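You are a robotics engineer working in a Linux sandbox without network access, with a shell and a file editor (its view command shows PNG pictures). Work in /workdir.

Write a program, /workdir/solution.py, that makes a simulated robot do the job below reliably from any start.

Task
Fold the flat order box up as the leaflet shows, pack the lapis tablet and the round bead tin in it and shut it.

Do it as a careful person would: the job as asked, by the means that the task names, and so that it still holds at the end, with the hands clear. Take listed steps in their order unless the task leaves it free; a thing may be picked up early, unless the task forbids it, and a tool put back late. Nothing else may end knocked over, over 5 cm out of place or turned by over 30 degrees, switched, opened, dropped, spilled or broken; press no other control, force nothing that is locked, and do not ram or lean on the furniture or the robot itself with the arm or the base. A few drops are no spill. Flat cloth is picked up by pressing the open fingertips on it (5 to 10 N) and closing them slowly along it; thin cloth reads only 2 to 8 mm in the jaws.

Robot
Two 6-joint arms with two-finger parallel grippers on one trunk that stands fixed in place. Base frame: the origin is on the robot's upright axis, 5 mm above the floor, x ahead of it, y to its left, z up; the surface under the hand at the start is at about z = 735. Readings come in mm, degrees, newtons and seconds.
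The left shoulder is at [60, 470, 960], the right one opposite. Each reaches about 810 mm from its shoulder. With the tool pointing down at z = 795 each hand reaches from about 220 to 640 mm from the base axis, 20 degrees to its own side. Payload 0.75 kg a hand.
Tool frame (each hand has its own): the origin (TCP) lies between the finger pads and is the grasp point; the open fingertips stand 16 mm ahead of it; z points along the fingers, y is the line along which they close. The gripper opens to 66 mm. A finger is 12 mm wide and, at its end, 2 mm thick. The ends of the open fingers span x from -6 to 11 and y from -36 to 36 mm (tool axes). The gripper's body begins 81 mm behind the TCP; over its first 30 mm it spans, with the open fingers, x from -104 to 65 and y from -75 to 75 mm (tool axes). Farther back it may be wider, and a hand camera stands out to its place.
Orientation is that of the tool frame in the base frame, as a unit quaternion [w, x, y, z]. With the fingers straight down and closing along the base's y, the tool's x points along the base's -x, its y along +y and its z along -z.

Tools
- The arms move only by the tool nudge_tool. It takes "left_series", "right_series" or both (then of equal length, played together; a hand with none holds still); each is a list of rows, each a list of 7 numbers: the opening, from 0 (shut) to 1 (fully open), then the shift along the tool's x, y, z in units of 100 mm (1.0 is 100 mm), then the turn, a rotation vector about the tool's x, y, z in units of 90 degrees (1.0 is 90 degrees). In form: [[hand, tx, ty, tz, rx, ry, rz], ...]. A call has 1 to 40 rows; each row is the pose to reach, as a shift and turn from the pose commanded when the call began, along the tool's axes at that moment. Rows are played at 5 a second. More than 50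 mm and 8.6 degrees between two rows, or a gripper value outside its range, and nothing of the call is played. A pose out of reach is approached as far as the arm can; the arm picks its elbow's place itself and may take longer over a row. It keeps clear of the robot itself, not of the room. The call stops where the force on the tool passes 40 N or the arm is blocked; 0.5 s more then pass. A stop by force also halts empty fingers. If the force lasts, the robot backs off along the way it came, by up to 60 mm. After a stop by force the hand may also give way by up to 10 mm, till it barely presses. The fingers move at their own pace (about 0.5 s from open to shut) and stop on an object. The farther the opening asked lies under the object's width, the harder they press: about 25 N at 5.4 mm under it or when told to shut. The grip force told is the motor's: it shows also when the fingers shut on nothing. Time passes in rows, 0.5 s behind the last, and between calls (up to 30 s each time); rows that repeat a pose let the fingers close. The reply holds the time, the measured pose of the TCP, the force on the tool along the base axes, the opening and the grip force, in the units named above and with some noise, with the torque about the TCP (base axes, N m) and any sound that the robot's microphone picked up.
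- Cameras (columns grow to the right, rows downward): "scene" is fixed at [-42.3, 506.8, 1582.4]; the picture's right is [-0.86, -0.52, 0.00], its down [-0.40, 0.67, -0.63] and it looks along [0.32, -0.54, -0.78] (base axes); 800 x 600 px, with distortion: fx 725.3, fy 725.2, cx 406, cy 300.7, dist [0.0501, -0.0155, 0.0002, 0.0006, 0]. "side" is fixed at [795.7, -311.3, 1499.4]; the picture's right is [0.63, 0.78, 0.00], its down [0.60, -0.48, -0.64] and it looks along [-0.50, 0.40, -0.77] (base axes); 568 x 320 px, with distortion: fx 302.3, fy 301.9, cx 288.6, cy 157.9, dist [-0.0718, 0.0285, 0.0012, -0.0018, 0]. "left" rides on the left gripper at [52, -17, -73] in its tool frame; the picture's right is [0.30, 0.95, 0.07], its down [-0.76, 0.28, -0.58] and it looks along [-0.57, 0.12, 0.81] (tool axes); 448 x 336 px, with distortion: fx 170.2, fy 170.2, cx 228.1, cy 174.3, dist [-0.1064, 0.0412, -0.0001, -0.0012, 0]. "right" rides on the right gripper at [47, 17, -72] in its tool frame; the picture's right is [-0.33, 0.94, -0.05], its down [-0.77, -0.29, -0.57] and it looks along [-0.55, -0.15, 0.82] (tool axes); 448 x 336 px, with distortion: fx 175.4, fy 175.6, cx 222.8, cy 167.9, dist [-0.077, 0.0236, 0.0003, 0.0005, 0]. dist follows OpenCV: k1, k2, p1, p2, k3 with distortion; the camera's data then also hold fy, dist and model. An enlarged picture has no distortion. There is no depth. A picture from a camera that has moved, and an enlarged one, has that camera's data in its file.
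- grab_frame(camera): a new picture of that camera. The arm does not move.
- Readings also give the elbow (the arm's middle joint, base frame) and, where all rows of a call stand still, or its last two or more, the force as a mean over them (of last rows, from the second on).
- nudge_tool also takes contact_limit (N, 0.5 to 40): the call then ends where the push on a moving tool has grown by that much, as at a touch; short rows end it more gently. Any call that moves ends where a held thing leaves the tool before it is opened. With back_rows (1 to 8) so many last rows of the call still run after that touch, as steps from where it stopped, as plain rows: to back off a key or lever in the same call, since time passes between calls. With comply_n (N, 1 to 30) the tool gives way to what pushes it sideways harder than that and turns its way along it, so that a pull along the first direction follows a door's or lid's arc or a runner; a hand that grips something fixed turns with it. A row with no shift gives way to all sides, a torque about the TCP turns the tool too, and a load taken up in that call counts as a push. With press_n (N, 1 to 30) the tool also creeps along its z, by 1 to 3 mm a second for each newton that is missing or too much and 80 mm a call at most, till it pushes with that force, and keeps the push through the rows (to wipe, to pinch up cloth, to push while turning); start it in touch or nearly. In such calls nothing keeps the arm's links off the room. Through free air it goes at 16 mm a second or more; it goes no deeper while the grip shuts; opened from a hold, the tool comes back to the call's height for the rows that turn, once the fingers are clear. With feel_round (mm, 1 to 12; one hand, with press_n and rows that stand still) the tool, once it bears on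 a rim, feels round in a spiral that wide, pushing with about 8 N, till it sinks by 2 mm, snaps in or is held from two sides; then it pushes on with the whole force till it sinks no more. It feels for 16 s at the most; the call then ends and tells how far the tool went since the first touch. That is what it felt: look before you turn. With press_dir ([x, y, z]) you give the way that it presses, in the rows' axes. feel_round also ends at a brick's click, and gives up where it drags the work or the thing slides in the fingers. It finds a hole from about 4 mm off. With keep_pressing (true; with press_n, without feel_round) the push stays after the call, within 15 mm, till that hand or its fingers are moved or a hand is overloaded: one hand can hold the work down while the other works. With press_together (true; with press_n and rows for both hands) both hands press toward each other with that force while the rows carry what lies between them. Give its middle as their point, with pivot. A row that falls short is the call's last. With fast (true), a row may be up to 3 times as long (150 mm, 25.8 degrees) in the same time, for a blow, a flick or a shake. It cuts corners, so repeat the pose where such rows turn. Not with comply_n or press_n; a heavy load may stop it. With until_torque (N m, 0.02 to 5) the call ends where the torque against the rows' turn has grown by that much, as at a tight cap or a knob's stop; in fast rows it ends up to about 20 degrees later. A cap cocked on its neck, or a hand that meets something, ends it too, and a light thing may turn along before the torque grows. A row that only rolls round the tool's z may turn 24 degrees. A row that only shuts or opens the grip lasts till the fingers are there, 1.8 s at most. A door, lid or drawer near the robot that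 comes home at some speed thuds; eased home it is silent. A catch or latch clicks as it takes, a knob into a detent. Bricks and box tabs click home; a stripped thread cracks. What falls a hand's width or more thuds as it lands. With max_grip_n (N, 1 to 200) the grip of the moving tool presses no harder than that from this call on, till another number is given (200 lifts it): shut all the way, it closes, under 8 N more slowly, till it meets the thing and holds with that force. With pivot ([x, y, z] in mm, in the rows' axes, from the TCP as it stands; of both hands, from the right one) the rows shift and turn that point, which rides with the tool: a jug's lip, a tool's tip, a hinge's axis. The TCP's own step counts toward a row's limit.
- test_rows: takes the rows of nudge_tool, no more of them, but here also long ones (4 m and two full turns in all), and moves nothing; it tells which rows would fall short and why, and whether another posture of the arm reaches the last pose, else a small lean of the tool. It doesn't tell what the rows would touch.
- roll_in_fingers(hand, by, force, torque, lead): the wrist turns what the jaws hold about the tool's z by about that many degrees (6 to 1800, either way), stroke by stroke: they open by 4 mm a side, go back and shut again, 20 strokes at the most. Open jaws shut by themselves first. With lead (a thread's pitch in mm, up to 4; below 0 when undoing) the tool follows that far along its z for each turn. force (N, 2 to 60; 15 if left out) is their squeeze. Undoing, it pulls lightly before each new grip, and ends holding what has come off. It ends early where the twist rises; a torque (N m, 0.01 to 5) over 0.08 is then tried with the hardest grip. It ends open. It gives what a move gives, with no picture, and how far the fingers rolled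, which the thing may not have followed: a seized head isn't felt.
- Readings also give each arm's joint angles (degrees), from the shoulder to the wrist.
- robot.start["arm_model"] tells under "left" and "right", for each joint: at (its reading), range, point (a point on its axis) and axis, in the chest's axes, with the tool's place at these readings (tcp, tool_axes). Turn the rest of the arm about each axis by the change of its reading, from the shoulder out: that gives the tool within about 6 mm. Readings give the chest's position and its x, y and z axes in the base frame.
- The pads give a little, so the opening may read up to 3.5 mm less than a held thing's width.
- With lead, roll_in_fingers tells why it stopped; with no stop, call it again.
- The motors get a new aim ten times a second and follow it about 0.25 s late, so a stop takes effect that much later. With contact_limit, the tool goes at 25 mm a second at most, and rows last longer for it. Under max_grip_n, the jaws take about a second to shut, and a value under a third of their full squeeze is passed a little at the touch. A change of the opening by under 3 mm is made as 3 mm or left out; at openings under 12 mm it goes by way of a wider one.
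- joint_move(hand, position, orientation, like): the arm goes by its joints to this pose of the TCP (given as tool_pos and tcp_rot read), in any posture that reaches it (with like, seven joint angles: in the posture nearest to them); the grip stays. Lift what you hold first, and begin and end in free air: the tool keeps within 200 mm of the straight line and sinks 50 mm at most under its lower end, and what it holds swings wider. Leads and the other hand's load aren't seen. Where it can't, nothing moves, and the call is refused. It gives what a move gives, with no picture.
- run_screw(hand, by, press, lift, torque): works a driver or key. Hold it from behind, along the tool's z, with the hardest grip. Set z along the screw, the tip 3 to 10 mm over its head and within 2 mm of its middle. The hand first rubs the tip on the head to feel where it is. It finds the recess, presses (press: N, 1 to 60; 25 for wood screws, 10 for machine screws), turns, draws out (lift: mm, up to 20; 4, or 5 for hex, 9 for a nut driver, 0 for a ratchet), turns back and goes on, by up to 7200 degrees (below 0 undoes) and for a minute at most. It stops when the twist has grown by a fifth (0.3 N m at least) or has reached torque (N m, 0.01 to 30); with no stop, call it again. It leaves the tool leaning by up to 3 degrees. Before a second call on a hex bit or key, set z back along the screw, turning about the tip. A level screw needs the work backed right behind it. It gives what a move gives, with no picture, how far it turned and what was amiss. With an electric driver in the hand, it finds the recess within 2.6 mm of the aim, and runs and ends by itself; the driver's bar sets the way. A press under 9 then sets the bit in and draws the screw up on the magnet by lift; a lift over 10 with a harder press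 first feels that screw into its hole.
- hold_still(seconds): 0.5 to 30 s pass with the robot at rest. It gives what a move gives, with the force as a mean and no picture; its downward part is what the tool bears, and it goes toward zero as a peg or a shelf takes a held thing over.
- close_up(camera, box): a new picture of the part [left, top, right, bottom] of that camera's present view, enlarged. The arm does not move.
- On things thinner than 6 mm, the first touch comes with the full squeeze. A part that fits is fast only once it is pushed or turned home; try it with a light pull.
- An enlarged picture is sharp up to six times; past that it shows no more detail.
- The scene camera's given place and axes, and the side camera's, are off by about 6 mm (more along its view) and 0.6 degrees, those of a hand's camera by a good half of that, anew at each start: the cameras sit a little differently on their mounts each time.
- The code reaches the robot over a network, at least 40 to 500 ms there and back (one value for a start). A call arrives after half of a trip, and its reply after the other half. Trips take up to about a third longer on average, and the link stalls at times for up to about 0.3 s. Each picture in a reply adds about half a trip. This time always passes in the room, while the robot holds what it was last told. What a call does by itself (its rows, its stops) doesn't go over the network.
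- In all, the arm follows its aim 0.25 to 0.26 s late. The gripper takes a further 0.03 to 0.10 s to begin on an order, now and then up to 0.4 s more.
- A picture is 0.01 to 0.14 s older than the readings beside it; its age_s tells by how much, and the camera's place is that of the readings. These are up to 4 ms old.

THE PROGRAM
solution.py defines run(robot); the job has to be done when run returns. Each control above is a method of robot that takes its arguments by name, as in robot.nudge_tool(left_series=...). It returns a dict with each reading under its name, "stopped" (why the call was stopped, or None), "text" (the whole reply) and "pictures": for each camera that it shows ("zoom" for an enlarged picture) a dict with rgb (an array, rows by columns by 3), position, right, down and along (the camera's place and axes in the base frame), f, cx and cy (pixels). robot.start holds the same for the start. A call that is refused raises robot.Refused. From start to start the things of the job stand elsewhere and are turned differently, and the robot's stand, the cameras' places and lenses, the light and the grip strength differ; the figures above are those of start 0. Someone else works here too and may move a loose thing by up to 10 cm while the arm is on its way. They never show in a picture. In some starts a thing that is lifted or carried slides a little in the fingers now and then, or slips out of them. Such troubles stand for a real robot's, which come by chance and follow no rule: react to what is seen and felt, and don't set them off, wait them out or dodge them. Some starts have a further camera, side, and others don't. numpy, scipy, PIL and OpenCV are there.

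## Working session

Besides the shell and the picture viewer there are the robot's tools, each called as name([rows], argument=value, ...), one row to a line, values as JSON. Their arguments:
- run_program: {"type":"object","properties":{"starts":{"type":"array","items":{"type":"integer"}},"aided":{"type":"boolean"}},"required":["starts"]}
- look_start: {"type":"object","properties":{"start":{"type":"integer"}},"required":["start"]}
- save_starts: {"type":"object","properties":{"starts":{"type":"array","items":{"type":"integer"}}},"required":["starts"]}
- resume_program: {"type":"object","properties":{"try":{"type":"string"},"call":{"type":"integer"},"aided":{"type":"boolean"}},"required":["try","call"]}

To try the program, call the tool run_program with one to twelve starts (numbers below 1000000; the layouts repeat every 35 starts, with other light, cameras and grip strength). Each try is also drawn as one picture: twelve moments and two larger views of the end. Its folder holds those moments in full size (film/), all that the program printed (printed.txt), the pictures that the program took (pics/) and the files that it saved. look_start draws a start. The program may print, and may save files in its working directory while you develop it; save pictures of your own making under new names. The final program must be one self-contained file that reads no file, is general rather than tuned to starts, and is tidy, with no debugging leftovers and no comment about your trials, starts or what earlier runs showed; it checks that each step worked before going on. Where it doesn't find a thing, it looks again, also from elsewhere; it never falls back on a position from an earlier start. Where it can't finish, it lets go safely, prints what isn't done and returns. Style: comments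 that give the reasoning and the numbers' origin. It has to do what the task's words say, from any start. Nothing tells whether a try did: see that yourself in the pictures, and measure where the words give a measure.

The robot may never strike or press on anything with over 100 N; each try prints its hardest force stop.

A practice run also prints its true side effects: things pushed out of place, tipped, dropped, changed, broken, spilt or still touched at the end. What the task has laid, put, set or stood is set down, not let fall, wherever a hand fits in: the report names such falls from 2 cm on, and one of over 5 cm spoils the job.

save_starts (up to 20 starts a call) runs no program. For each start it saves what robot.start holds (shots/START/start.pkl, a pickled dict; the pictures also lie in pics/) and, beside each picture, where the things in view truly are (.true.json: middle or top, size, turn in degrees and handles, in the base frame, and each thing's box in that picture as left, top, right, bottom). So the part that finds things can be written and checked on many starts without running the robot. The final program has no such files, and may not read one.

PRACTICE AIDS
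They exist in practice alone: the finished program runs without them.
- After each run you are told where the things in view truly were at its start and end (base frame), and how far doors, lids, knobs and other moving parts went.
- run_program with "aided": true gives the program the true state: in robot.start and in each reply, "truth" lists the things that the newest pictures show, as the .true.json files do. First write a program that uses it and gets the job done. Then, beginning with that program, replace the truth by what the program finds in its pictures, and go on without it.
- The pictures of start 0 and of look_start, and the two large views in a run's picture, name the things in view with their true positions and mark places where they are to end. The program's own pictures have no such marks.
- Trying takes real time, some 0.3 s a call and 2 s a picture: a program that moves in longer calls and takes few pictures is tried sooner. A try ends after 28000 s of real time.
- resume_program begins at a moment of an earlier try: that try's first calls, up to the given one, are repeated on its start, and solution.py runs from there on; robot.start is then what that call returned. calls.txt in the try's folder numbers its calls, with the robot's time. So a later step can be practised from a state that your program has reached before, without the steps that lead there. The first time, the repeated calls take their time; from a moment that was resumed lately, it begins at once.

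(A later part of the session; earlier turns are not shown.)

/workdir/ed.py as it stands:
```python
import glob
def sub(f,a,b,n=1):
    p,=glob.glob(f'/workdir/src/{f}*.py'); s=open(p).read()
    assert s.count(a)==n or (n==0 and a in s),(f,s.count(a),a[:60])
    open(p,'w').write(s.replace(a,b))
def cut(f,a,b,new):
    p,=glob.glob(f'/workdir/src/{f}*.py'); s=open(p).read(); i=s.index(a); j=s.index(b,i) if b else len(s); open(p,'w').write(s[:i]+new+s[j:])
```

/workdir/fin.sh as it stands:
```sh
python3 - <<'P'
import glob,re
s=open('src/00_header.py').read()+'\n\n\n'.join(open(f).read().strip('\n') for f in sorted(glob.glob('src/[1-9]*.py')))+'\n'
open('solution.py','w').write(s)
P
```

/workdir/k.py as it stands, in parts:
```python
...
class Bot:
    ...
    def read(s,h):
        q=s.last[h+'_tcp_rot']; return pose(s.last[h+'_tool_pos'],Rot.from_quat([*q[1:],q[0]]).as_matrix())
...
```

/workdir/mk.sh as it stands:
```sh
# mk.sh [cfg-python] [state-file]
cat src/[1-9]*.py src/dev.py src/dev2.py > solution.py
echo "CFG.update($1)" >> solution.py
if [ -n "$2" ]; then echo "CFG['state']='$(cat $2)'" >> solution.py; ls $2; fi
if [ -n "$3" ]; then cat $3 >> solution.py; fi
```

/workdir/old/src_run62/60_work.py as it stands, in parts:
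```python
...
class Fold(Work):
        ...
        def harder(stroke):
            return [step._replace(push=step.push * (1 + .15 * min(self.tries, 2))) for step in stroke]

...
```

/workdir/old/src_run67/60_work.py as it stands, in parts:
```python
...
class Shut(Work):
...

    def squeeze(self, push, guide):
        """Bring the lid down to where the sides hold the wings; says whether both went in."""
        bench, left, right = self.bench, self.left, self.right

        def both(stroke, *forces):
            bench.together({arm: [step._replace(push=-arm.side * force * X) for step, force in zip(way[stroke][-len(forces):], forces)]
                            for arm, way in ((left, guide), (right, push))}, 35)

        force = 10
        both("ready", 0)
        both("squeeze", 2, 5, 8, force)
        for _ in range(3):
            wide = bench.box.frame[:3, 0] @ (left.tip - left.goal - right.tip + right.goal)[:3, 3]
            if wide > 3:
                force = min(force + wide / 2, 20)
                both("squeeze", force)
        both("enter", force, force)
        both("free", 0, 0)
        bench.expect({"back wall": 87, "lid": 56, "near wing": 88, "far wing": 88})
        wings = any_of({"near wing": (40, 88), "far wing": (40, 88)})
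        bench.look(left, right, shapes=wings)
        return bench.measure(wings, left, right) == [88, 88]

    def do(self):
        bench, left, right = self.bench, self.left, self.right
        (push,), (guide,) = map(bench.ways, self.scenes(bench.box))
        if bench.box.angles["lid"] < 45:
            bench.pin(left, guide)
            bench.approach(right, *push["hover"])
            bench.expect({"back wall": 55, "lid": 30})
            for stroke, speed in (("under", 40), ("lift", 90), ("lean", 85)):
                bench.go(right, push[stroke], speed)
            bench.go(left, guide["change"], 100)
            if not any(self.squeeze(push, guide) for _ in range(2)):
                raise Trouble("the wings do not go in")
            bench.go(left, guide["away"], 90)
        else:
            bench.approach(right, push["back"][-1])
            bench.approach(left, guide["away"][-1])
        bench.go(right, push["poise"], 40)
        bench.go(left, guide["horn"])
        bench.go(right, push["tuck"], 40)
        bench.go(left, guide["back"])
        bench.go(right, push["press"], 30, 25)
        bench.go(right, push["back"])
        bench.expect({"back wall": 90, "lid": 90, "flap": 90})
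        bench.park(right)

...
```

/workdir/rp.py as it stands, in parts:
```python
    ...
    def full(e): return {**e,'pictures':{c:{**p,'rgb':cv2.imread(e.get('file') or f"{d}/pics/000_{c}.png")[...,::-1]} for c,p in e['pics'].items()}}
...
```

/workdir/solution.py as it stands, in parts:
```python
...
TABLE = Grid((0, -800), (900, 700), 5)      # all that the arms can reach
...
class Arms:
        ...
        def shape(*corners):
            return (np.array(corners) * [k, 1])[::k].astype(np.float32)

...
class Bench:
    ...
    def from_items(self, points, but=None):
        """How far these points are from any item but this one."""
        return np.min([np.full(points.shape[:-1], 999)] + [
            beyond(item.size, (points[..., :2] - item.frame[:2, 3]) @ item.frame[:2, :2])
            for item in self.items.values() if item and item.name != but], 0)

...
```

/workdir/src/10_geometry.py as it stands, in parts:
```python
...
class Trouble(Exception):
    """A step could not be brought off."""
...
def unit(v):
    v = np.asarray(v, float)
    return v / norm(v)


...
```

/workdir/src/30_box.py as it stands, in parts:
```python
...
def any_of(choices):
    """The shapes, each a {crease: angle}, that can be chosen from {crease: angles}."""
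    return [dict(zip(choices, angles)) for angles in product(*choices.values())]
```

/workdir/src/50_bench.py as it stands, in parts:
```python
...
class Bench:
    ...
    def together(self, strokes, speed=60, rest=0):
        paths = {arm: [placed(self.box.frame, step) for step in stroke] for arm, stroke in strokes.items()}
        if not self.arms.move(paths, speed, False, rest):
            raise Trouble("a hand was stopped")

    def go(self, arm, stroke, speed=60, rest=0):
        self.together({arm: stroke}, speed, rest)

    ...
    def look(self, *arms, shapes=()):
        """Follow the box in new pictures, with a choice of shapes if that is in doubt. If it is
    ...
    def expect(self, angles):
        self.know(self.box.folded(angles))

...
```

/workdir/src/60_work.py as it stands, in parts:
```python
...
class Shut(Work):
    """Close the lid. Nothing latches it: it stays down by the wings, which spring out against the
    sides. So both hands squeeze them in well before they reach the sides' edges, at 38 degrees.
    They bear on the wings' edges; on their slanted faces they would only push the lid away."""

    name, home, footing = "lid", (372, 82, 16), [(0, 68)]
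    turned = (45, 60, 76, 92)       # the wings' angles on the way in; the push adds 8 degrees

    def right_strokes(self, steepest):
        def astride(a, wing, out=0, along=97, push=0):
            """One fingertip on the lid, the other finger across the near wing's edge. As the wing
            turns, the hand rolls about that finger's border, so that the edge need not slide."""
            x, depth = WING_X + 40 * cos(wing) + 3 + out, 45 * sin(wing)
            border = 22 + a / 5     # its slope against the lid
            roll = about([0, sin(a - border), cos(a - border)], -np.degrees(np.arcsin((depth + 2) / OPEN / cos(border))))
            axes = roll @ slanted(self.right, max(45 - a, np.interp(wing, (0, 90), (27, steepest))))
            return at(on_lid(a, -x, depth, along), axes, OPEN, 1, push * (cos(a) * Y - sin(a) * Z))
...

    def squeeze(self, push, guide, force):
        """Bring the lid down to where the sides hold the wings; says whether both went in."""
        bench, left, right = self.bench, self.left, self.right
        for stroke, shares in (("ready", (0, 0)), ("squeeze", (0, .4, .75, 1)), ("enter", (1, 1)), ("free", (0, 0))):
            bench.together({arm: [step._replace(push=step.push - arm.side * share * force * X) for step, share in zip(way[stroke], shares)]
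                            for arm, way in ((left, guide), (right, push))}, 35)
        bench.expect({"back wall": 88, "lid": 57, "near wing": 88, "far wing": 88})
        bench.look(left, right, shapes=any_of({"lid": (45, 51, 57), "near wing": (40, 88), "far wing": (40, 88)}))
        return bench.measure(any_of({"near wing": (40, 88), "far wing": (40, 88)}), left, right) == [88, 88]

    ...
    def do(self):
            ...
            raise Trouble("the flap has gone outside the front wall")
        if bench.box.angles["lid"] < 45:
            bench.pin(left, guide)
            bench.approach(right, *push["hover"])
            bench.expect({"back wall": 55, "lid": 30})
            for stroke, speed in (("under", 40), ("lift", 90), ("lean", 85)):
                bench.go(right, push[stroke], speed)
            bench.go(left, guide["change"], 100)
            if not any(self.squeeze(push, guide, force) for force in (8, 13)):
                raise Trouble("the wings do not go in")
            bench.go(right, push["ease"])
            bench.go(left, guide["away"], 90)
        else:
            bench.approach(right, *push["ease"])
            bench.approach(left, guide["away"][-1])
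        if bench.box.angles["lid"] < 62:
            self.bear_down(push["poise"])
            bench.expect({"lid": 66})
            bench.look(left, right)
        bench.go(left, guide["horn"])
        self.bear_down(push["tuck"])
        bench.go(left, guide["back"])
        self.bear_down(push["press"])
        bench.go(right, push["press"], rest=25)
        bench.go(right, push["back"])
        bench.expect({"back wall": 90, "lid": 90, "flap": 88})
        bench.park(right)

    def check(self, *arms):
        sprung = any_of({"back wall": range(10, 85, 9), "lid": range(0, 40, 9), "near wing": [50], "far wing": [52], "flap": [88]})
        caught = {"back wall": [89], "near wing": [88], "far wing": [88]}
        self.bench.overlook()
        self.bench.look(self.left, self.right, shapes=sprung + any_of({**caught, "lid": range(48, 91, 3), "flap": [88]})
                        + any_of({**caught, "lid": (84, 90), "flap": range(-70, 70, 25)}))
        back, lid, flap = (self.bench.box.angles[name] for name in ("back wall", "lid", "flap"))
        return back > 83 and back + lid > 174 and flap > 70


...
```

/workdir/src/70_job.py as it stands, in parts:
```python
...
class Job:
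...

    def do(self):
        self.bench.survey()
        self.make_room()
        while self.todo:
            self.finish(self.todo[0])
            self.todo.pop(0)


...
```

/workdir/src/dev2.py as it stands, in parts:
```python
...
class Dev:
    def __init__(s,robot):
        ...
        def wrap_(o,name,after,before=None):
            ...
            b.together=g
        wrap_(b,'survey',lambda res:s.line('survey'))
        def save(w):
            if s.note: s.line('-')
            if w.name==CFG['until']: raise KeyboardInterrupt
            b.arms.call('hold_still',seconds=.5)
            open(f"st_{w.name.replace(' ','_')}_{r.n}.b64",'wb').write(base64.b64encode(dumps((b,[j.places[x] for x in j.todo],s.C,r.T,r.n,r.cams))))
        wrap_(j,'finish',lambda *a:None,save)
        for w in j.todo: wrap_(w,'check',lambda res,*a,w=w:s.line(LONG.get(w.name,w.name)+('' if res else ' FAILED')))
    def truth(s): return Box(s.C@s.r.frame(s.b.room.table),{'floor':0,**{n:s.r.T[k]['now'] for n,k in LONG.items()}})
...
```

```bash
cd /workdir && python3 - <<'E'
from ed import *
cut('60','    def squeeze(self, push, guide, force):','    def do(self):\n        bench, left, right = self.bench, self.left, self.right\n        (push,), (guide,)','''    def squeeze(self, push, guide):
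        """Bring the lid down to where the sides hold the wings, at 55 degrees. A wing that has stayed
        out rests on its side's edge and stops it at 38; the next try then squeezes harder."""
        bench, left, right = self.bench, self.left, self.right
        for stroke, shares in (("ready", (0, 0)), ("squeeze", (0, .4, .75, 1)), ("enter", (1, 1)), ("free", (0, 0))):
            bench.together({arm: [step._replace(push=step.push - arm.side * share * self.effort * X)
                                  for step, share in zip(way[stroke], shares)] for arm, way in ((left, guide), (right, push))}, 35)
        bench.expect({"back wall": 88, "lid": 57, "near wing": 88, "far wing": 88})
        bench.look(left, right, shapes=any_of({"lid": (39, 45, 51, 57), "near wing": (40, 88), "far wing": (40, 88)}))
        if bench.box.angles["back wall"] + bench.box.angles["lid"] < 90 + 46:
            self.effort = 13
            raise Trouble("a wing has stayed out")

    def bear_down(self, stroke):
        """The wings' friction holds the soft arm back: push on, and say whether the fingertip arrived."""
        def short():
            return unit(self.right.push) @ (self.right.goal - self.right.tip)[:3, 3]

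        self.bench.go(self.right, stroke, 35)
        last = stroke[-1]
        for _ in range(4):
            if short() > 3.5:
                last = last._replace(push=last.push + min(short() / 2, 4) * unit(last.push))
                self.bench.go(self.right, [last])
        return short() < 8

''')
sub('60','''            if not any(self.squeeze(push, guide, force) for force in (8, 13)):
                raise Trouble("the wings do not go in")
''','''            self.squeeze(push, guide)
''')
sub('60','''        self.bear_down(push["tuck"])
        bench.go(left, guide["back"])
        self.bear_down(push["press"])
''','''        tucked = self.bear_down(push["tuck"])
        bench.go(left, guide["back"])
        if not tucked:
            raise Trouble("the flap does not go in")
        self.pressed = self.bear_down(push["press"])
''')
sub('60','return back > 83 and back + lid > 174 and flap > 70','return self.pressed and back > 83 and back + lid > 174 and flap > 70')
sub('60','''the push adds 8 degrees
''','''the push adds 8 degrees
    effort, pressed = 8, False
''')
E
cat src/20_arm.py | sed -n 1,110p
```

```text
# ---------------------------------------------------------------- the arms

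TIP = pose([4, 0, 16])      # every pose in this program is that of the fingertips, not the TCP
OPEN = 66.0
ROW_UNITS = np.repeat([100., 90.], 3)
# Link lengths, from the joint points in arm_model: the upper arm is cranked 60 by 300.
UPPER, CRANK = np.hypot(60, 300), np.degrees(np.arctan2(60, 300))
FOREARM, HAND = 300.0, 200.0
TOOL_AT_ZERO = np.array([[0, 0, 1.], [0, 1, 0], [-1, 0, 0]])
# A joint rests off its command by SAG degrees per N m of weight, give or take the PLAY that
# friction holds it in (measured as reading minus command; the rest is learnt while moving).
SAG = np.array([.26, .175, .11, .55, .43, 1.6])
PLAY = np.array([.21, .6, .48, .2, .27, .25])
PLAY_PER_NM = np.array([0, .07, 0, 0, 0, 0])

# A point of a path: the fingertips' pose, the opening (None keeps it) and a force to bear on with.
Step = namedtuple("Step", "pose grip push", defaults=(None, np.zeros(3)))


class Arm:
    """One arm's kinematics, with the errors between command, reading and true pose."""

    def __init__(self, name, start):
        model = start["arm_model"][name]
        self.name = name
        self.side = 1 if name == "left" else -1
        self.shoulder = np.add(model["point"][1], [0, 0, start["chest position"][2]])
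        self.limits = np.delete(model["range"], 2, 0)
        self.offset = np.zeros(6)       # true joint angle minus reading
        self.flex = np.zeros(6)         # more of that, per N m of weight
        self.way = np.zeros(6)          # which way each joint last turned, -1 to 1
        self.learnt = np.zeros((2, 6))  # what SAG and PLAY miss, turning down and turning up
        self.update(start)
        self.sent = self.q
        self.goal = self.tip
        self.grip = self.width
        self.push = np.zeros(3)
        self.free = True
        self.in_step = False            # whether `sent` is known, or only guessed from the reading

    def update(self, reply):
        w, *xyz = reply[self.name + "_tcp_rot"]
        axes = Rotation.from_quat([*xyz, w]).as_matrix()
        self.read = pose(reply[self.name + "_tool_pos"], axes) @ TIP
        # The pose is steadier than the angles told; these only pick the wrist's posture.
        told = np.delete(reply[self.name + "_joint angles"], 2)
        told[[0, 3, 5]] *= -self.side
        self.q = self.solve(self.read, told)
        self.width = reply[self.name + "_grip_width"]
        self.force = np.array(reply[self.name + "_wrist_force"])

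    def chain(self, q):
        """Fingertip pose, elbow, wrist and the six joint axes."""
        waist = rz(q[0])
        elbow = self.shoulder + waist @ ry(q[1] + CRANK) @ Z * UPPER
        fore = waist @ ry(q[1] + q[2] - 90) @ rx(q[3])
        wrist = elbow + fore[:, 0] * FOREARM
        hand = fore @ ry(q[4]) @ rx(q[5])
        axes = np.array([Z, waist[:, 1], waist[:, 1], fore[:, 0], fore[:, 1], hand[:, 0]])
        return pose(wrist + hand[:, 0] * HAND, hand @ TOOL_AT_ZERO) @ TIP, elbow, wrist, axes

    def forward(self, q):
        return self.chain(q)[0]

    def tcp(self, q):
        return self.forward(q) @ inv(TIP)

    def solve(self, T, like=None):
        """Joint angles for a pose; out of reach, those of the stretched arm."""
        w = apply(T, -TIP[:3, 3] - HAND * Z) - self.shoulder
        d = np.clip(norm(w), 50, UPPER + FOREARM - .01)
        q0 = heading(w)
        q1 = heading([w[2], norm(w[:2])]) - CRANK - np.degrees(
            np.arccos((UPPER ** 2 + d * d - FOREARM ** 2) / (2 * UPPER * d)))
        q2 = CRANK + np.degrees(np.arccos((d * d - UPPER ** 2 - FOREARM ** 2) / (2 * UPPER * FOREARM)))
        W = (rz(q0) @ ry(q1 + q2 - 90)).T @ T[:3, :3] @ TOOL_AT_ZERO.T
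        q = np.array([q0, q1, q2, heading([-W[2, 0], W[1, 0]]),
                      np.degrees(np.arccos(np.clip(W[0, 0], -1, 1))), heading([W[0, 2], W[0, 1]])])
        flipped = wrap(q * [1, 1, 1, 1, -1, 1] + [0, 0, 0, 180, 0, 180])
        if like is not None and abs(flipped - like).sum() < abs(q - like).sum():
            return flipped
        return q

    def slack(self, q):
        """Degrees left to the nearest joint limit, or to an elbow too straight to steer."""
        return min((q - self.limits[:, 0]).min(), (self.limits[:, 1] - q).min(), q[2] - CRANK - 10)

    def body(self, q, opening):
        """Balls (x, y, z, radius) that cover the fingers, the rest of the hand and the forearm."""
        T, elbow, wrist, _ = self.chain(q)
        hand = hand_balls(round(opening))
        forearm = np.linspace([*wrist, 36], [*elbow, 42], 7)
        return np.vstack([np.column_stack([apply(T, hand[:, :3]), hand[:, 3]]), forearm])

    def weight(self, q):
        """Torque of the links' weight on each joint, N m (rough masses: only its shape matters)."""
        T, elbow, wrist, axes = self.chain(q)
        places = np.array([self.shoulder, self.shoulder, elbow, wrist, wrist, wrist])
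        torque = np.zeros(6)
        for kg, centre, borne_by in ((.8, .3 * self.shoulder + .7 * elbow, 2), (.75, (elbow + wrist) / 2, 3),
                                     (.9, apply(T, [-16, 0, -136]), 6)):
            lever = (centre - places) / 1000
            torque[:borne_by] += (9.81 * kg * (lever[:, 0] * axes[:, 1] - lever[:, 1] * axes[:, 0]))[:borne_by]
        return torque

    def torque(self, q, force):
        """Joint torques, N m, that make the fingertips bear on with this force."""
        T, elbow, wrist, axes = self.chain(q)
        places = np.array([self.shoulder, self.shoulder, elbow, wrist, wrist, wrist])
        return (np.cross(T[:3, 3] - places, force) * axes).sum(1) / 1000
```

```bash
cd /workdir && export OMP_NUM_THREADS=1 OPENBLAS_NUM_THREADS=1 && python3 - <<'E'
s=open('src/dev2.py').read()
a="        for w in j.todo: wrap_(w,'check'"
s=s.replace(a,"""        def borne(res,*a): R=b.right; s.note+=f' s{unit(R.push)@(R.goal-R.tip)[:3,3]:.0f}'
        def squeezed(res,*a): s.note+=f" sq{b.box.angles['back wall']+b.box.angles['lid']:.0f}"
        wrap_(j.todo[-1],'bear_down',borne); wrap_(j.todo[-1],'squeeze',squeezed)
        if CFG['state']: j.to_items=b.from_items(TABLE.xy) if len(j.todo)>2 else np.full(TABLE.xy.shape[:2],999.)
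"""+a,1)
open('src/dev2.py','w').write(s)
E
bash fin.sh; timeout 500 python3 dry.py 7 | tail -5; bash mk.sh "fix=0"; python3 -c "import ast;ast.parse(open('solution.py').read())"; cat dry.py | head -60
```

```text
The box is folded, packed and shut.
pictures 239
# dry run of solution.py with drawn pictures: catches python errors
import sys,numpy as np,cv2,fake,geo,time
n=int(sys.argv[1]); G={'__name__':'sol'}; exec(compile(open('solution.py').read(),'solution.py','exec'),G); globals().update({k:v for k,v in G.items() if k not in('print','__name__','G')})
SAG[:]=0;PLAY[:]=0;PLAY_PER_NM[:]=0
T=geo.truth(n); c,R,th=geo.frame(T); W=dict(box=Box(pose(c-1.5*Z,R)),held=None); z=c[2]-1.5
IT={k:pose([*T[t]['centre'][:2],z],rz(T[t]['yaw'])) for k,t in(('tablet','lapis tablet'),('tin','round bead tin'))}
know=Bench.know
def k2(b,box):
    know(b,box)
    if sys._getframe(1).f_code.co_name not in('look','measure','adopt_calibration'): W['box']=box
Bench.know=k2
rk=Bench.draw_near
def r2(b,i,t): rk(b,i,t); IT[i.name][:2,3]+=75*unit((b.left.shoulder-i.frame[:3,3])[:2]); b.items[i.name]=None
Bench.draw_near=r2
class F(fake.Fake):
    def nudge_tool(s,**k):
        r=fake.Fake.nudge_tool(s,**k); tip=s.getp('left')@TIP; w=k['left_series'][-1][0]*66 if 'left_series' in k else None
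        if W['held']: IT[W['held'][0]]=tip@W['held'][1]
        if w is not None:
            W['held']=None
            for m,Fm in IT.items():
                if norm((Fm-tip)[:3,3])<12 and 25<w<ITEMS[m][1]: W['held']=m,inv(tip)@Fm; r['left_grip_width']=ITEMS[m][1]-1
        return r
    def grab_frame(s,camera,box=None):
        p=dict(s.start['pictures'][camera]); P=told_pose(p); H,Wd=p['rgb'].shape[:2]
        if camera in s.arms: P=s.getp(camera)@s.mount[camera]; p.update(position=P[:3,3],right=P[:3,0],down=P[:3,1],along=P[:3,2])
        if box: k=min(640/(box[2]-box[0]),640/(box[3]-box[1])); p.update(f=p['f']*k,fy=p['f']*k,cx=(p['cx']-box[0])*k,cy=(p['cy']-box[1])*k,dist=None); Wd,H=int((box[2]-box[0])*k),int((box[3]-box[1])*k)
        p['rgb']=im=np.full((H,Wd,3),120,np.uint8); v=View(Camera('x',p,None),p,None,None)
        def poly(q,col):
            q=np.vstack([np.linspace(a,b,12) for a,b in zip(q,np.roll(q,-1,0))]); cv2.fillPoly(im,[np.int32(v.pixels(q)*16)],col,cv2.LINE_AA,4)
        poly([[180,-800,z],[900,-800,z],[900,520,z],[180,520,z]],(70,110,95)); poly([[680,c[1]-100,z],[680,c[1]+100,z],[740,c[1]+100,z+270],[740,c[1]-100,z+270]],(230,)*3); poly([[680,c[1]-100,z],[680,c[1]+100,z],[820,c[1]+100,z],[820,c[1]-100,z]],(230,)*3)
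        for f in W['box'].faces(): poly(f,(186,160,134))
        for m,Fm in IT.items():
            sz=ITEMS[m]; d=np.array([[cos(a),sin(a)] for a in range(5,360,30)]); o=d*sz[3]+np.sign(d)*(sz[:2]/2-sz[3])
            for h in(0,8,17): poly(apply(Fm,np.c_[o,[h]*len(o)]),(50,50,130))
        if camera in s.arms:
            for sd in(1,-1): cv2.fillConvexPoly(im,cv2.convexHull(np.int32(16*v.pixels(apply(s.getp(camera)@TIP,[on_finger(sd,s.r[camera+'_grip_width'],a,b,d) for a in(1,-1) for b in(0,1) for d in(0,50)])))),(30,)*3,cv2.LINE_AA,4)
        s.np+=1
        s.r['text']='stops so click' if W['box'].angles['inner wall']>50 else ''
        return {'pictures':{'zoom' if box else camera:p},'text':''}
    close_up=grab_frame
f=F(n); f.np=0; exec(open('src/devhand.py').read(),G); f.G=G; f.arms={h:Arm(h,f.start) for h in('left','right')}; f.mount={h:inv(f.getp(h))@told_pose(f.start['pictures'][h]) for h in f.arms}; f.r['pictures']={}
if 'CFG' in G: G['CFG'].update(state=None,extra=None,film=()); del f.start['truth']
G['run'](f); print('pictures',f.np)
if 'CFG' in G: print(open('out.txt').read().replace('\n',' | '))
```

run_program(starts=[338,339,350,352,354,356,358,360,362,364,366,368], aided=true)

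```text
start 338: the program ran to its end; ended at 996 s after 697 calls; force stops 0; side effects: none; picture: runs/090_start338/film.png
truly, at the start (base frame, mm): flat order box middle [401.0, -142.0, 747.0], turned 163.0 degrees; lapis tablet middle [406.0, 233.0, 754.0], turned -161.0 degrees; flat order box inside top [400.0, -144.0, 748.0], turned 163.0 degrees; round bead tin middle [300.0, 158.0, 754.0], turned 167.0 degrees; flat order box right side middle [300.0, -111.0, 747.0], turned to -0.0 degrees (shut 90.0, open 0.0); flat order box right front ear middle [330.0, -13.0, 747.0], turned to -0.0 degrees (shut 90.0, open 0.0); flat order box inner wall middle [447.0, 6.0, 747.0], turned to 0.0 degrees (shut 90.0, open 0.0); flat order box right back ear middle [270.0, -206.0, 747.0], turned to 0.0 degrees (shut 90.0, open 0.0); flat order box wall top middle [439.0, -20.0, 747.0], turned to -0.0 degrees (shut 90.0, open 0.0); flat order box back wall middle [371.0, -238.0, 747.0], turned to -0.0 degrees (shut 90.0, open 0.0); flat order box front wall middle [431.0, -46.0, 747.0], turned to -0.0 degrees (shut 90.0, open 0.0); flat order box left side middle [501.0, -174.0, 747.0], turned to -0.0 degrees (shut 90.0, open 0.0); flat order box right lid wing middle [250.0, -304.0, 747.0], turned to 0.0 degrees (shut 90.0, open 0.0); flat order box lid middle [342.0, -329.0, 747.0], turned to -0.0 degrees (shut 90.0, open 0.0); flat order box left back ear middle [471.0, -269.0, 747.0], turned to 0.0 degrees (shut 90.0, open 0.0); flat order box left front ear middle [532.0, -76.0, 747.0], turned to -0.0 degrees (shut 90.0, open 0.0)
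truly, at the end (base frame, mm): flat order box middle [372.0, 81.0, 747.0], turned -170.0 degrees; lapis tablet middle [346.0, 69.0, 757.0], turned -80.0 degrees; round bead tin middle [409.0, 82.0, 757.0], turned 178.0 degrees; flat order box wall top middle [359.0, 154.0, 795.0], turned to 93.5 degrees (shut 90.0, open 0.0); flat order box front wall middle [359.0, 157.0, 771.0], turned to 89.4 degrees (shut 90.0, open 0.0); flat order box inner wall middle [360.0, 150.0, 771.0], turned to 85.6 degrees (shut 90.0, open 0.0); flat order box lid flap middle [361.0, 147.0, 769.0], turned to 88.3 degrees (shut 90.0, open 0.0); flat order box lid middle [373.0, 77.0, 791.0], turned to 92.0 degrees (shut 90.0, open 0.0); flat order box right side middle [292.0, 67.0, 771.0], turned to 89.6 degrees (shut 90.0, open 0.0); flat order box right lid wing middle [296.0, 65.0, 773.0], turned to 87.8 degrees (shut 90.0, open 0.0); flat order box left lid wing middle [449.0, 93.0, 773.0], turned to 87.8 degrees (shut 90.0, open 0.0); flat order box left side middle [453.0, 95.0, 771.0], turned to 89.6 degrees (shut 90.0, open 0.0); flat order box right back ear middle [331.0, 1.0, 771.0], turned to 93.7 degrees (shut 90.0, open 0.0); flat order box back wall middle [386.0, 6.0, 771.0], turned to 90.6 degrees (shut 90.0, open 0.0); flat order box left back ear middle [439.0, 20.0, 771.0], turned to 93.8 degrees (shut 90.0, open 0.0)
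truly, parts that move: flat order box right side turns from 90 (shut) to 0 (open) degrees: -0 at the start, -0 to 139.8 on the way, 89.6 at the end; flat order box right front ear turns from 90 (shut) to 0 (open) degrees: -0 at the start, -11.1 to 162.4 on the way, 89.6 at the end; flat order box inner wall turns from 90 (shut) to 0 (open) degrees: 0 at the start, 0 to 101.7 on the way, 85.6 at the end; flat order box right back ear turns from 90 (shut) to 0 (open) degrees: 0 at the start, -11 to 166.6 on the way, 93.7 at the end; flat order box wall top turns from 90 (shut) to 0 (open) degrees: -0 at the start, -0 to 97.5 on the way, 93.5 at the end; flat order box back wall turns from 90 (shut) to 0 (open) degrees: -0 at the start, -1.1 to 90.6 on the way, 90.6 at the end; flat order box front wall turns from 90 (shut) to 0 (open) degrees: -0 at the start, -0 to 90.6 on the way, 89.4 at the end; flat order box left side turns from 90 (shut) to 0 (open) degrees: -0 at the start, -0 to 140.3 on the way, 89.6 at the end

start 339: the program ran to its end; ended at 1143 s after 702 calls; force stops 0; side effects: none; picture: runs/090_start339/film.png
truly, at the start (base frame, mm): flat order box middle [369.0, -187.0, 748.0], turned -176.0 degrees; lapis tablet middle [511.0, 165.0, 755.0], turned 74.0 degrees; flat order box inside top [369.0, -188.0, 749.0], turned -176.0 degrees; round bead tin middle [286.0, 100.0, 755.0], turned 127.0 degrees; flat order box back wall middle [376.0, -287.0, 748.0], turned to -0.0 degrees (shut 90.0, open 0.0); flat order box right side middle [263.0, -195.0, 748.0], turned to -0.0 degrees (shut 90.0, open 0.0); flat order box left side middle [474.0, -179.0, 748.0], turned to -0.0 degrees (shut 90.0, open 0.0); flat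 order box front wall middle [361.0, -86.0, 748.0], turned to -0.0 degrees (shut 90.0, open 0.0); flat order box inner wall middle [357.0, -32.0, 748.0], turned to 0.0 degrees (shut 90.0, open 0.0); flat order box right back ear middle [271.0, -294.0, 748.0], turned to 0.0 degrees (shut 90.0, open 0.0); flat order box wall top middle [359.0, -59.0, 748.0], turned to -0.0 degrees (shut 90.0, open 0.0); flat order box left back ear middle [481.0, -279.0, 748.0], turned to 0.0 degrees (shut 90.0, open 0.0); flat order box right front ear middle [256.0, -92.0, 748.0], turned to -0.0 degrees (shut 90.0, open 0.0); flat order box left front ear middle [466.0, -77.0, 748.0], turned to -0.0 degrees (shut 90.0, open 0.0); flat order box lid middle [383.0, -382.0, 748.0], turned to 0.0 degrees (shut 90.0, open 0.0); order box leaflet middle [652.0, -162.0, 879.0], turned -83.0 degrees
truly, at the end (base frame, mm): flat order box middle [365.0, 78.0, 748.0], turned -169.0 degrees; lapis tablet middle [338.0, 68.0, 758.0], turned 102.0 degrees; flat order box inside top [366.0, 76.0, 749.0], turned -169.0 degrees; round bead tin middle [401.0, 77.0, 758.0], turned 139.0 degrees; flat order box wall top middle [351.0, 150.0, 796.0], turned to 93.1 degrees (shut 90.0, open 0.0); flat order box front wall middle [351.0, 153.0, 772.0], turned to 89.4 degrees (shut 90.0, open 0.0); flat order box inner wall middle [352.0, 146.0, 772.0], turned to 86.1 degrees (shut 90.0, open 0.0); flat order box left front ear middle [403.0, 160.0, 772.0], turned to 89.6 degrees (shut 90.0, open 0.0); flat order box lid flap middle [353.0, 143.0, 770.0], turned to 88.4 degrees (shut 90.0, open 0.0); flat order box right front ear middle [300.0, 140.0, 772.0], turned to 89.6 degrees (shut 90.0, open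 0.0); flat order box lid middle [366.0, 73.0, 792.0], turned to 92.0 degrees (shut 90.0, open 0.0); flat order box left lid wing middle [442.0, 90.0, 774.0], turned to 87.8 degrees (shut 90.0, open 0.0); flat order box left side middle [445.0, 93.0, 772.0], turned to 89.6 degrees (shut 90.0, open 0.0); flat order box right lid wing middle [289.0, 61.0, 774.0], turned to 87.8 degrees (shut 90.0, open 0.0); flat order box right side middle [285.0, 62.0, 772.0], turned to 89.7 degrees (shut 90.0, open 0.0); flat order box left back ear middle [432.0, 18.0, 772.0], turned to 93.6 degrees (shut 90.0, open 0.0)
truly, parts that move: flat order box back wall turns from 90 (shut) to 0 (open) degrees: -0 at the start, -1.1 to 90.7 on the way, 90.6 at the end; flat order box right side turns from 90 (shut) to 0 (open) degrees: -0 at the start, -0 to 139.3 on the way, 89.7 at the end; flat order box left side turns from 90 (shut) to 0 (open) degrees: -0 at the start, -0 to 139.2 on the way, 89.6 at the end; flat order box front wall turns from 90 (shut) to 0 (open) degrees: -0 at the start, -0 to 90.6 on the way, 89.4 at the end; flat order box inner wall turns from 90 (shut) to 0 (open) degrees: 0 at the start, 0 to 108.2 on the way, 86.1 at the end; flat order box right back ear turns from 90 (shut) to 0 (open) degrees: 0 at the start, -9.9 to 172 on the way, 94.4 at the end; flat order box wall top turns from 90 (shut) to 0 (open) degrees: -0 at the start, -0.1 to 97.3 on the way, 93.1 at the end; flat order box left back ear turns from 90 (shut) to 0 (open) degrees: 0 at the start, -9.7 to 172 on the way, 93.6 at the end

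start 350: the program ran to its end; ended at 1012 s after 648 calls; force stops 0; side effects: none; picture: runs/090_start350/film.png
truly, at the start (base frame, mm): flat order box middle [316.0, 20.0, 737.0], turned 159.0 degrees; lapis tablet middle [358.0, 354.0, 744.0], turned 100.0 degrees; flat order box inside top [316.0, 18.0, 738.0], turned 159.0 degrees; round bead tin middle [243.0, 249.0, 745.0], turned 59.0 degrees; flat order box back wall middle [280.0, -74.0, 737.0], turned to -0.0 degrees (shut 90.0, open 0.0); flat order box right side middle [218.0, 58.0, 737.0], turned to 0.0 degrees (shut 90.0, open 0.0); flat order box right back ear middle [182.0, -35.0, 737.0], turned to 0.0 degrees (shut 90.0, open 0.0); flat order box left side middle [415.0, -19.0, 737.0], turned to -0.0 degrees (shut 90.0, open 0.0); flat order box front wall middle [353.0, 114.0, 737.0], turned to -0.0 degrees (shut 90.0, open 0.0); flat order box left back ear middle [378.0, -112.0, 737.0], turned to 0.0 degrees (shut 90.0, open 0.0); flat order box right front ear middle [255.0, 154.0, 737.0], turned to -0.0 degrees (shut 90.0, open 0.0); flat order box wall top middle [363.0, 139.0, 737.0], turned to -0.0 degrees (shut 90.0, open 0.0); flat order box lid middle [245.0, -163.0, 737.0], turned to 0.0 degrees (shut 90.0, open 0.0); flat order box left front ear middle [452.0, 77.0, 737.0], turned to -0.0 degrees (shut 90.0, open 0.0); flat order box inner wall middle [373.0, 164.0, 737.0], turned to 0.0 degrees (shut 90.0, open 0.0); flat order box right lid wing middle [155.0, -131.0, 737.0], turned to 0.0 degrees (shut 90.0, open 0.0)
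truly, at the end (base frame, mm): flat order box middle [346.0, 113.0, 737.0], turned -170.0 degrees; lapis tablet middle [320.0, 105.0, 747.0], turned -80.0 degrees; flat order box inside top [346.0, 111.0, 738.0], turned -170.0 degrees; round bead tin middle [387.0, 114.0, 748.0], turned -111.0 degrees; flat order box wall top middle [334.0, 186.0, 784.0], turned to 92.5 degrees (shut 90.0, open 0.0); flat order box front wall middle [333.0, 189.0, 761.0], turned to 89.4 degrees (shut 90.0, open 0.0); flat order box inner wall middle [334.0, 182.0, 761.0], turned to 86.6 degrees (shut 90.0, open 0.0); flat order box left front ear middle [385.0, 194.0, 761.0], turned to 89.6 degrees (shut 90.0, open 0.0); flat order box lid flap middle [335.0, 179.0, 760.0], turned to 88.4 degrees (shut 90.0, open 0.0); flat order box right front ear middle [282.0, 177.0, 761.0], turned to 89.6 degrees (shut 90.0, open 0.0); flat order box lid middle [347.0, 109.0, 782.0], turned to 91.8 degrees (shut 90.0, open 0.0); flat order box left lid wing middle [423.0, 124.0, 764.0], turned to 87.8 degrees (shut 90.0, open 0.0); flat order box left side middle [426.0, 127.0, 761.0], turned to 89.5 degrees (shut 90.0, open 0.0); flat order box right lid wing middle [270.0, 98.0, 764.0], turned to 87.8 degrees (shut 90.0, open 0.0); flat order box right side middle [265.0, 100.0, 761.0], turned to 89.5 degrees (shut 90.0, open 0.0); flat order box left back ear middle [412.0, 52.0, 761.0], turned to 93.8 degrees (shut 90.0, open 0.0)
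truly, parts that move: flat order box back wall turns from 90 (shut) to 0 (open) degrees: -0 at the start, -1.2 to 90.6 on the way, 90.3 at the end; flat order box right side turns from 90 (shut) to 0 (open) degrees: 0 at the start, 0 to 142.1 on the way, 89.5 at the end; flat order box right back ear turns from 90 (shut) to 0 (open) degrees: 0 at the start, -17 to 168.3 on the way, 92.8 at the end; flat order box left side turns from 90 (shut) to 0 (open) degrees: -0 at the start, -0 to 146.4 on the way, 89.5 at the end; flat order box front wall turns from 90 (shut) to 0 (open) degrees: -0 at the start, -0.1 to 90.4 on the way, 89.4 at the end; flat order box left back ear turns from 90 (shut) to 0 (open) degrees: 0 at the start, -27.9 to 172 on the way, 93.8 at the end; flat order box right front ear turns from 90 (shut) to 0 (open) degrees: -0 at the start, -17 to 163.9 on the way, 89.6 at the end; flat order box wall top turns from 90 (shut) to 0 (open) degrees: -0 at the start, -0 to 97.7 on the way, 92.5 at the end

start 352: the program ran to its end; ended at 1217 s after 699 calls; force stops 0; side effects: none; picture: runs/090_start352/film.png
truly, at the start (base frame, mm): flat order box middle [454.0, 14.0, 742.0], turned -178.0 degrees; lapis tablet middle [308.0, 241.0, 749.0], turned -86.0 degrees; flat order box inside top [454.0, 12.0, 743.0], turned -178.0 degrees; round bead tin middle [436.0, 270.0, 749.0], turned -162.0 degrees; flat order box right back ear middle [352.0, -89.0, 742.0], turned to 0.0 degrees (shut 90.0, open 0.0); flat order box right side middle [348.0, 11.0, 742.0], turned to -0.0 degrees (shut 90.0, open 0.0); flat order box back wall middle [457.0, -87.0, 742.0], turned to -0.0 degrees (shut 90.0, open 0.0); flat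 order box right lid wing middle [365.0, -188.0, 742.0], turned to 0.0 degrees (shut 90.0, open 0.0); flat order box lid middle [460.0, -182.0, 742.0], turned to 0.0 degrees (shut 90.0, open 0.0); flat order box inner wall middle [449.0, 169.0, 742.0], turned to 0.0 degrees (shut 90.0, open 0.0); flat order box right front ear middle [345.0, 113.0, 742.0], turned to -0.0 degrees (shut 90.0, open 0.0); flat order box wall top middle [450.0, 142.0, 742.0], turned to -0.0 degrees (shut 90.0, open 0.0); flat order box front wall middle [451.0, 115.0, 742.0], turned to -0.0 degrees (shut 90.0, open 0.0); flat order box left back ear middle [562.0, -83.0, 742.0], turned to 0.0 degrees (shut 90.0, open 0.0); flat order box left side middle [560.0, 17.0, 742.0], turned to -0.0 degrees (shut 90.0, open 0.0); flat order box lid flap middle [463.0, -273.0, 742.0], turned to 0.0 degrees (shut 90.0, open 0.0)
truly, at the end (base frame, mm): flat order box middle [364.0, 74.0, 742.0], turned -172.0 degrees; lapis tablet middle [336.0, 64.0, 752.0], turned 97.0 degrees; flat order box inside top [364.0, 72.0, 743.0], turned -172.0 degrees; round bead tin middle [400.0, 75.0, 752.0], turned -157.0 degrees; flat order box wall top middle [354.0, 147.0, 790.0], turned to 93.2 degrees (shut 90.0, open 0.0); flat order box front wall middle [354.0, 150.0, 766.0], turned to 89.4 degrees (shut 90.0, open 0.0); flat order box inner wall middle [355.0, 143.0, 766.0], turned to 86.0 degrees (shut 90.0, open 0.0); flat order box right front ear middle [302.0, 140.0, 766.0], turned to 89.6 degrees (shut 90.0, open 0.0); flat order box left front ear middle [406.0, 153.0, 766.0], turned to 89.6 degrees (shut 90.0, open 0.0); flat order box lid flap middle [355.0, 139.0, 764.0], turned to 87.9 degrees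 (shut 90.0, open 0.0); flat order box lid middle [364.0, 69.0, 787.0], turned to 92.4 degrees (shut 90.0, open 0.0); flat order box right side middle [283.0, 63.0, 766.0], turned to 89.8 degrees (shut 90.0, open 0.0); flat order box right lid wing middle [287.0, 61.0, 768.0], turned to 87.8 degrees (shut 90.0, open 0.0); flat order box left side middle [445.0, 84.0, 766.0], turned to 89.8 degrees (shut 90.0, open 0.0); flat order box left lid wing middle [441.0, 81.0, 768.0], turned to 87.8 degrees (shut 90.0, open 0.0); flat order box right back ear middle [319.0, -3.0, 766.0], turned to 96.7 degrees (shut 90.0, open 0.0)
truly, parts that move: flat order box right back ear turns from 90 (shut) to 0 (open) degrees: 0 at the start, -21 to 172 on the way, 96.7 at the end; flat order box right side turns from 90 (shut) to 0 (open) degrees: -0 at the start, -0 to 143.6 on the way, 89.8 at the end; flat order box back wall turns from 90 (shut) to 0 (open) degrees: -0 at the start, -1.1 to 90.8 on the way, 90.3 at the end; flat order box right lid wing turns from 90 (shut) to 0 (open) degrees: 0 at the start, 0 to 105.7 on the way, 87.8 at the end; flat order box lid turns from 90 (shut) to 0 (open) degrees: 0 at the start, -3.2 to 92.4 on the way, 92.4 at the end; flat order box inner wall turns from 90 (shut) to 0 (open) degrees: 0 at the start, 0 to 113.2 on the way, 86 at the end; flat order box right front ear turns from 90 (shut) to 0 (open) degrees: -0 at the start, -21.1 to 165.2 on the way, 89.6 at the end; flat order box wall top turns from 90 (shut) to 0 (open) degrees: -0 at the start, -0 to 97 on the way, 93.2 at the end

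start 354: the program ran to its end; ended at 919 s after 655 calls; force stops 0; side effects: none; picture: runs/090_start354/film.png
truly, at the start (base frame, mm): flat order box middle [422.0, -75.0, 746.0], turned 166.0 degrees; lapis tablet middle [419.0, 185.0, 754.0], turned 24.0 degrees; flat order box inside top [421.0, -76.0, 748.0], turned 166.0 degrees; round bead tin middle [334.0, 125.0, 754.0], turned -5.0 degrees; flat order box right back ear middle [294.0, -145.0, 746.0], turned to 0.0 degrees (shut 90.0, open 0.0); flat order box back wall middle [396.0, -172.0, 746.0], turned to -0.0 degrees (shut 90.0, open 0.0); flat order box inner wall middle [460.0, 75.0, 746.0], turned to 0.0 degrees (shut 90.0, open 0.0); flat order box right side middle [319.0, -48.0, 746.0], turned to -0.0 degrees (shut 90.0, open 0.0); flat order box right lid wing middle [279.0, -244.0, 746.0], turned to 0.0 degrees (shut 90.0, open 0.0); flat order box lid middle [372.0, -265.0, 746.0], turned to 0.0 degrees (shut 90.0, open 0.0); flat order box wall top middle [454.0, 49.0, 746.0], turned to -0.0 degrees (shut 90.0, open 0.0); flat order box right front ear middle [345.0, 51.0, 746.0], turned to -0.0 degrees (shut 90.0, open 0.0); flat order box front wall middle [447.0, 23.0, 746.0], turned to -0.0 degrees (shut 90.0, open 0.0); flat order box left back ear middle [499.0, -198.0, 746.0], turned to 0.0 degrees (shut 90.0, open 0.0); flat order box left lid wing middle [464.0, -292.0, 746.0], turned to 0.0 degrees (shut 90.0, open 0.0); flat order box left side middle [524.0, -101.0, 746.0], turned to -0.0 degrees (shut 90.0, open 0.0)
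truly, at the end (base frame, mm): flat order box middle [360.0, 82.0, 746.0], turned -169.0 degrees; lapis tablet middle [333.0, 74.0, 757.0], turned -78.0 degrees; flat order box inside top [360.0, 81.0, 748.0], turned -169.0 degrees; round bead tin middle [396.0, 85.0, 757.0], turned 5.0 degrees; flat order box wall top middle [345.0, 154.0, 794.0], turned to 92.7 degrees (shut 90.0, open 0.0); flat order box front wall middle [345.0, 158.0, 771.0], turned to 89.4 degrees (shut 90.0, open 0.0); flat order box inner wall middle [346.0, 151.0, 771.0], turned to 86.5 degrees (shut 90.0, open 0.0); flat order box left front ear middle [397.0, 164.0, 771.0], turned to 89.6 degrees (shut 90.0, open 0.0); flat order box right front ear middle [294.0, 144.0, 771.0], turned to 89.6 degrees (shut 90.0, open 0.0); flat order box lid flap middle [347.0, 147.0, 768.0], turned to 88.3 degrees (shut 90.0, open 0.0); flat order box lid middle [361.0, 78.0, 791.0], turned to 92.0 degrees (shut 90.0, open 0.0); flat order box left side middle [440.0, 98.0, 771.0], turned to 89.6 degrees (shut 90.0, open 0.0); flat order box left lid wing middle [436.0, 95.0, 773.0], turned to 87.8 degrees (shut 90.0, open 0.0); flat order box right lid wing middle [284.0, 65.0, 773.0], turned to 87.8 degrees (shut 90.0, open 0.0); flat order box right side middle [280.0, 66.0, 771.0], turned to 89.6 degrees (shut 90.0, open 0.0); flat order box right back ear middle [320.0, 2.0, 771.0], turned to 93.8 degrees (shut 90.0, open 0.0)
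truly, parts that move: flat order box right back ear turns from 90 (shut) to 0 (open) degrees: 0 at the start, -10.9 to 172 on the way, 93.8 at the end; flat order box back wall turns from 90 (shut) to 0 (open) degrees: -0 at the start, -1.1 to 90.6 on the way, 90.6 at the end; flat order box inner wall turns from 90 (shut) to 0 (open) degrees: 0 at the start, 0 to 109.9 on the way, 86.5 at the end; flat order box right side turns from 90 (shut) to 0 (open) degrees: -0 at the start, -0 to 139.8 on the way, 89.6 at the end; flat order box right lid wing turns from 90 (shut) to 0 (open) degrees: 0 at the start, 0 to 109.6 on the way, 87.8 at the end; flat order box lid turns from 90 (shut) to 0 (open) degrees: 0 at the start, -3.2 to 92 on the way, 92 at the end; flat order box wall top turns from 90 (shut) to 0 (open) degrees: -0 at the start, -0 to 98 on the way, 92.7 at the end; flat order box right front ear turns from 90 (shut) to 0 (open) degrees: -0 at the start, -11 to 167.8 on the way, 89.6 at the end

start 356: the program ran to its end; ended at 971 s after 721 calls; force stops 0; side effects: none; picture: runs/090_start356/film.png
truly, at the start (base frame, mm): flat order box middle [462.0, -202.0, 735.0], turned 161.0 degrees; lapis tablet middle [369.0, 16.0, 742.0], turned 127.0 degrees; flat order box inside top [461.0, -204.0, 736.0], turned 161.0 degrees; round bead tin middle [537.0, 65.0, 742.0], turned -159.0 degrees; flat order box back wall middle [430.0, -298.0, 735.0], turned to -0.0 degrees (shut 90.0, open 0.0); flat order box left back ear middle [530.0, -331.0, 735.0], turned to 0.0 degrees (shut 90.0, open 0.0); flat order box left lid wing middle [489.0, -421.0, 735.0], turned to 0.0 degrees (shut 90.0, open 0.0); flat order box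 lid middle [400.0, -388.0, 735.0], turned to 0.0 degrees (shut 90.0, open 0.0); flat order box left side middle [562.0, -236.0, 735.0], turned to -0.0 degrees (shut 90.0, open 0.0); flat order box right back ear middle [330.0, -264.0, 735.0], turned to 0.0 degrees (shut 90.0, open 0.0); flat order box right lid wing middle [308.0, -361.0, 735.0], turned to 0.0 degrees (shut 90.0, open 0.0); flat order box lid flap middle [371.0, -474.0, 735.0], turned to 0.0 degrees (shut 90.0, open 0.0); flat order box right side middle [362.0, -169.0, 735.0], turned to -0.0 degrees (shut 90.0, open 0.0); flat order box front wall middle [494.0, -107.0, 735.0], turned to -0.0 degrees (shut 90.0, open 0.0); flat order box left front ear middle [595.0, -139.0, 735.0], turned to -0.0 degrees (shut 90.0, open 0.0); flat order box wall top middle [503.0, -81.0, 735.0], turned to -0.0 degrees (shut 90.0, open 0.0)
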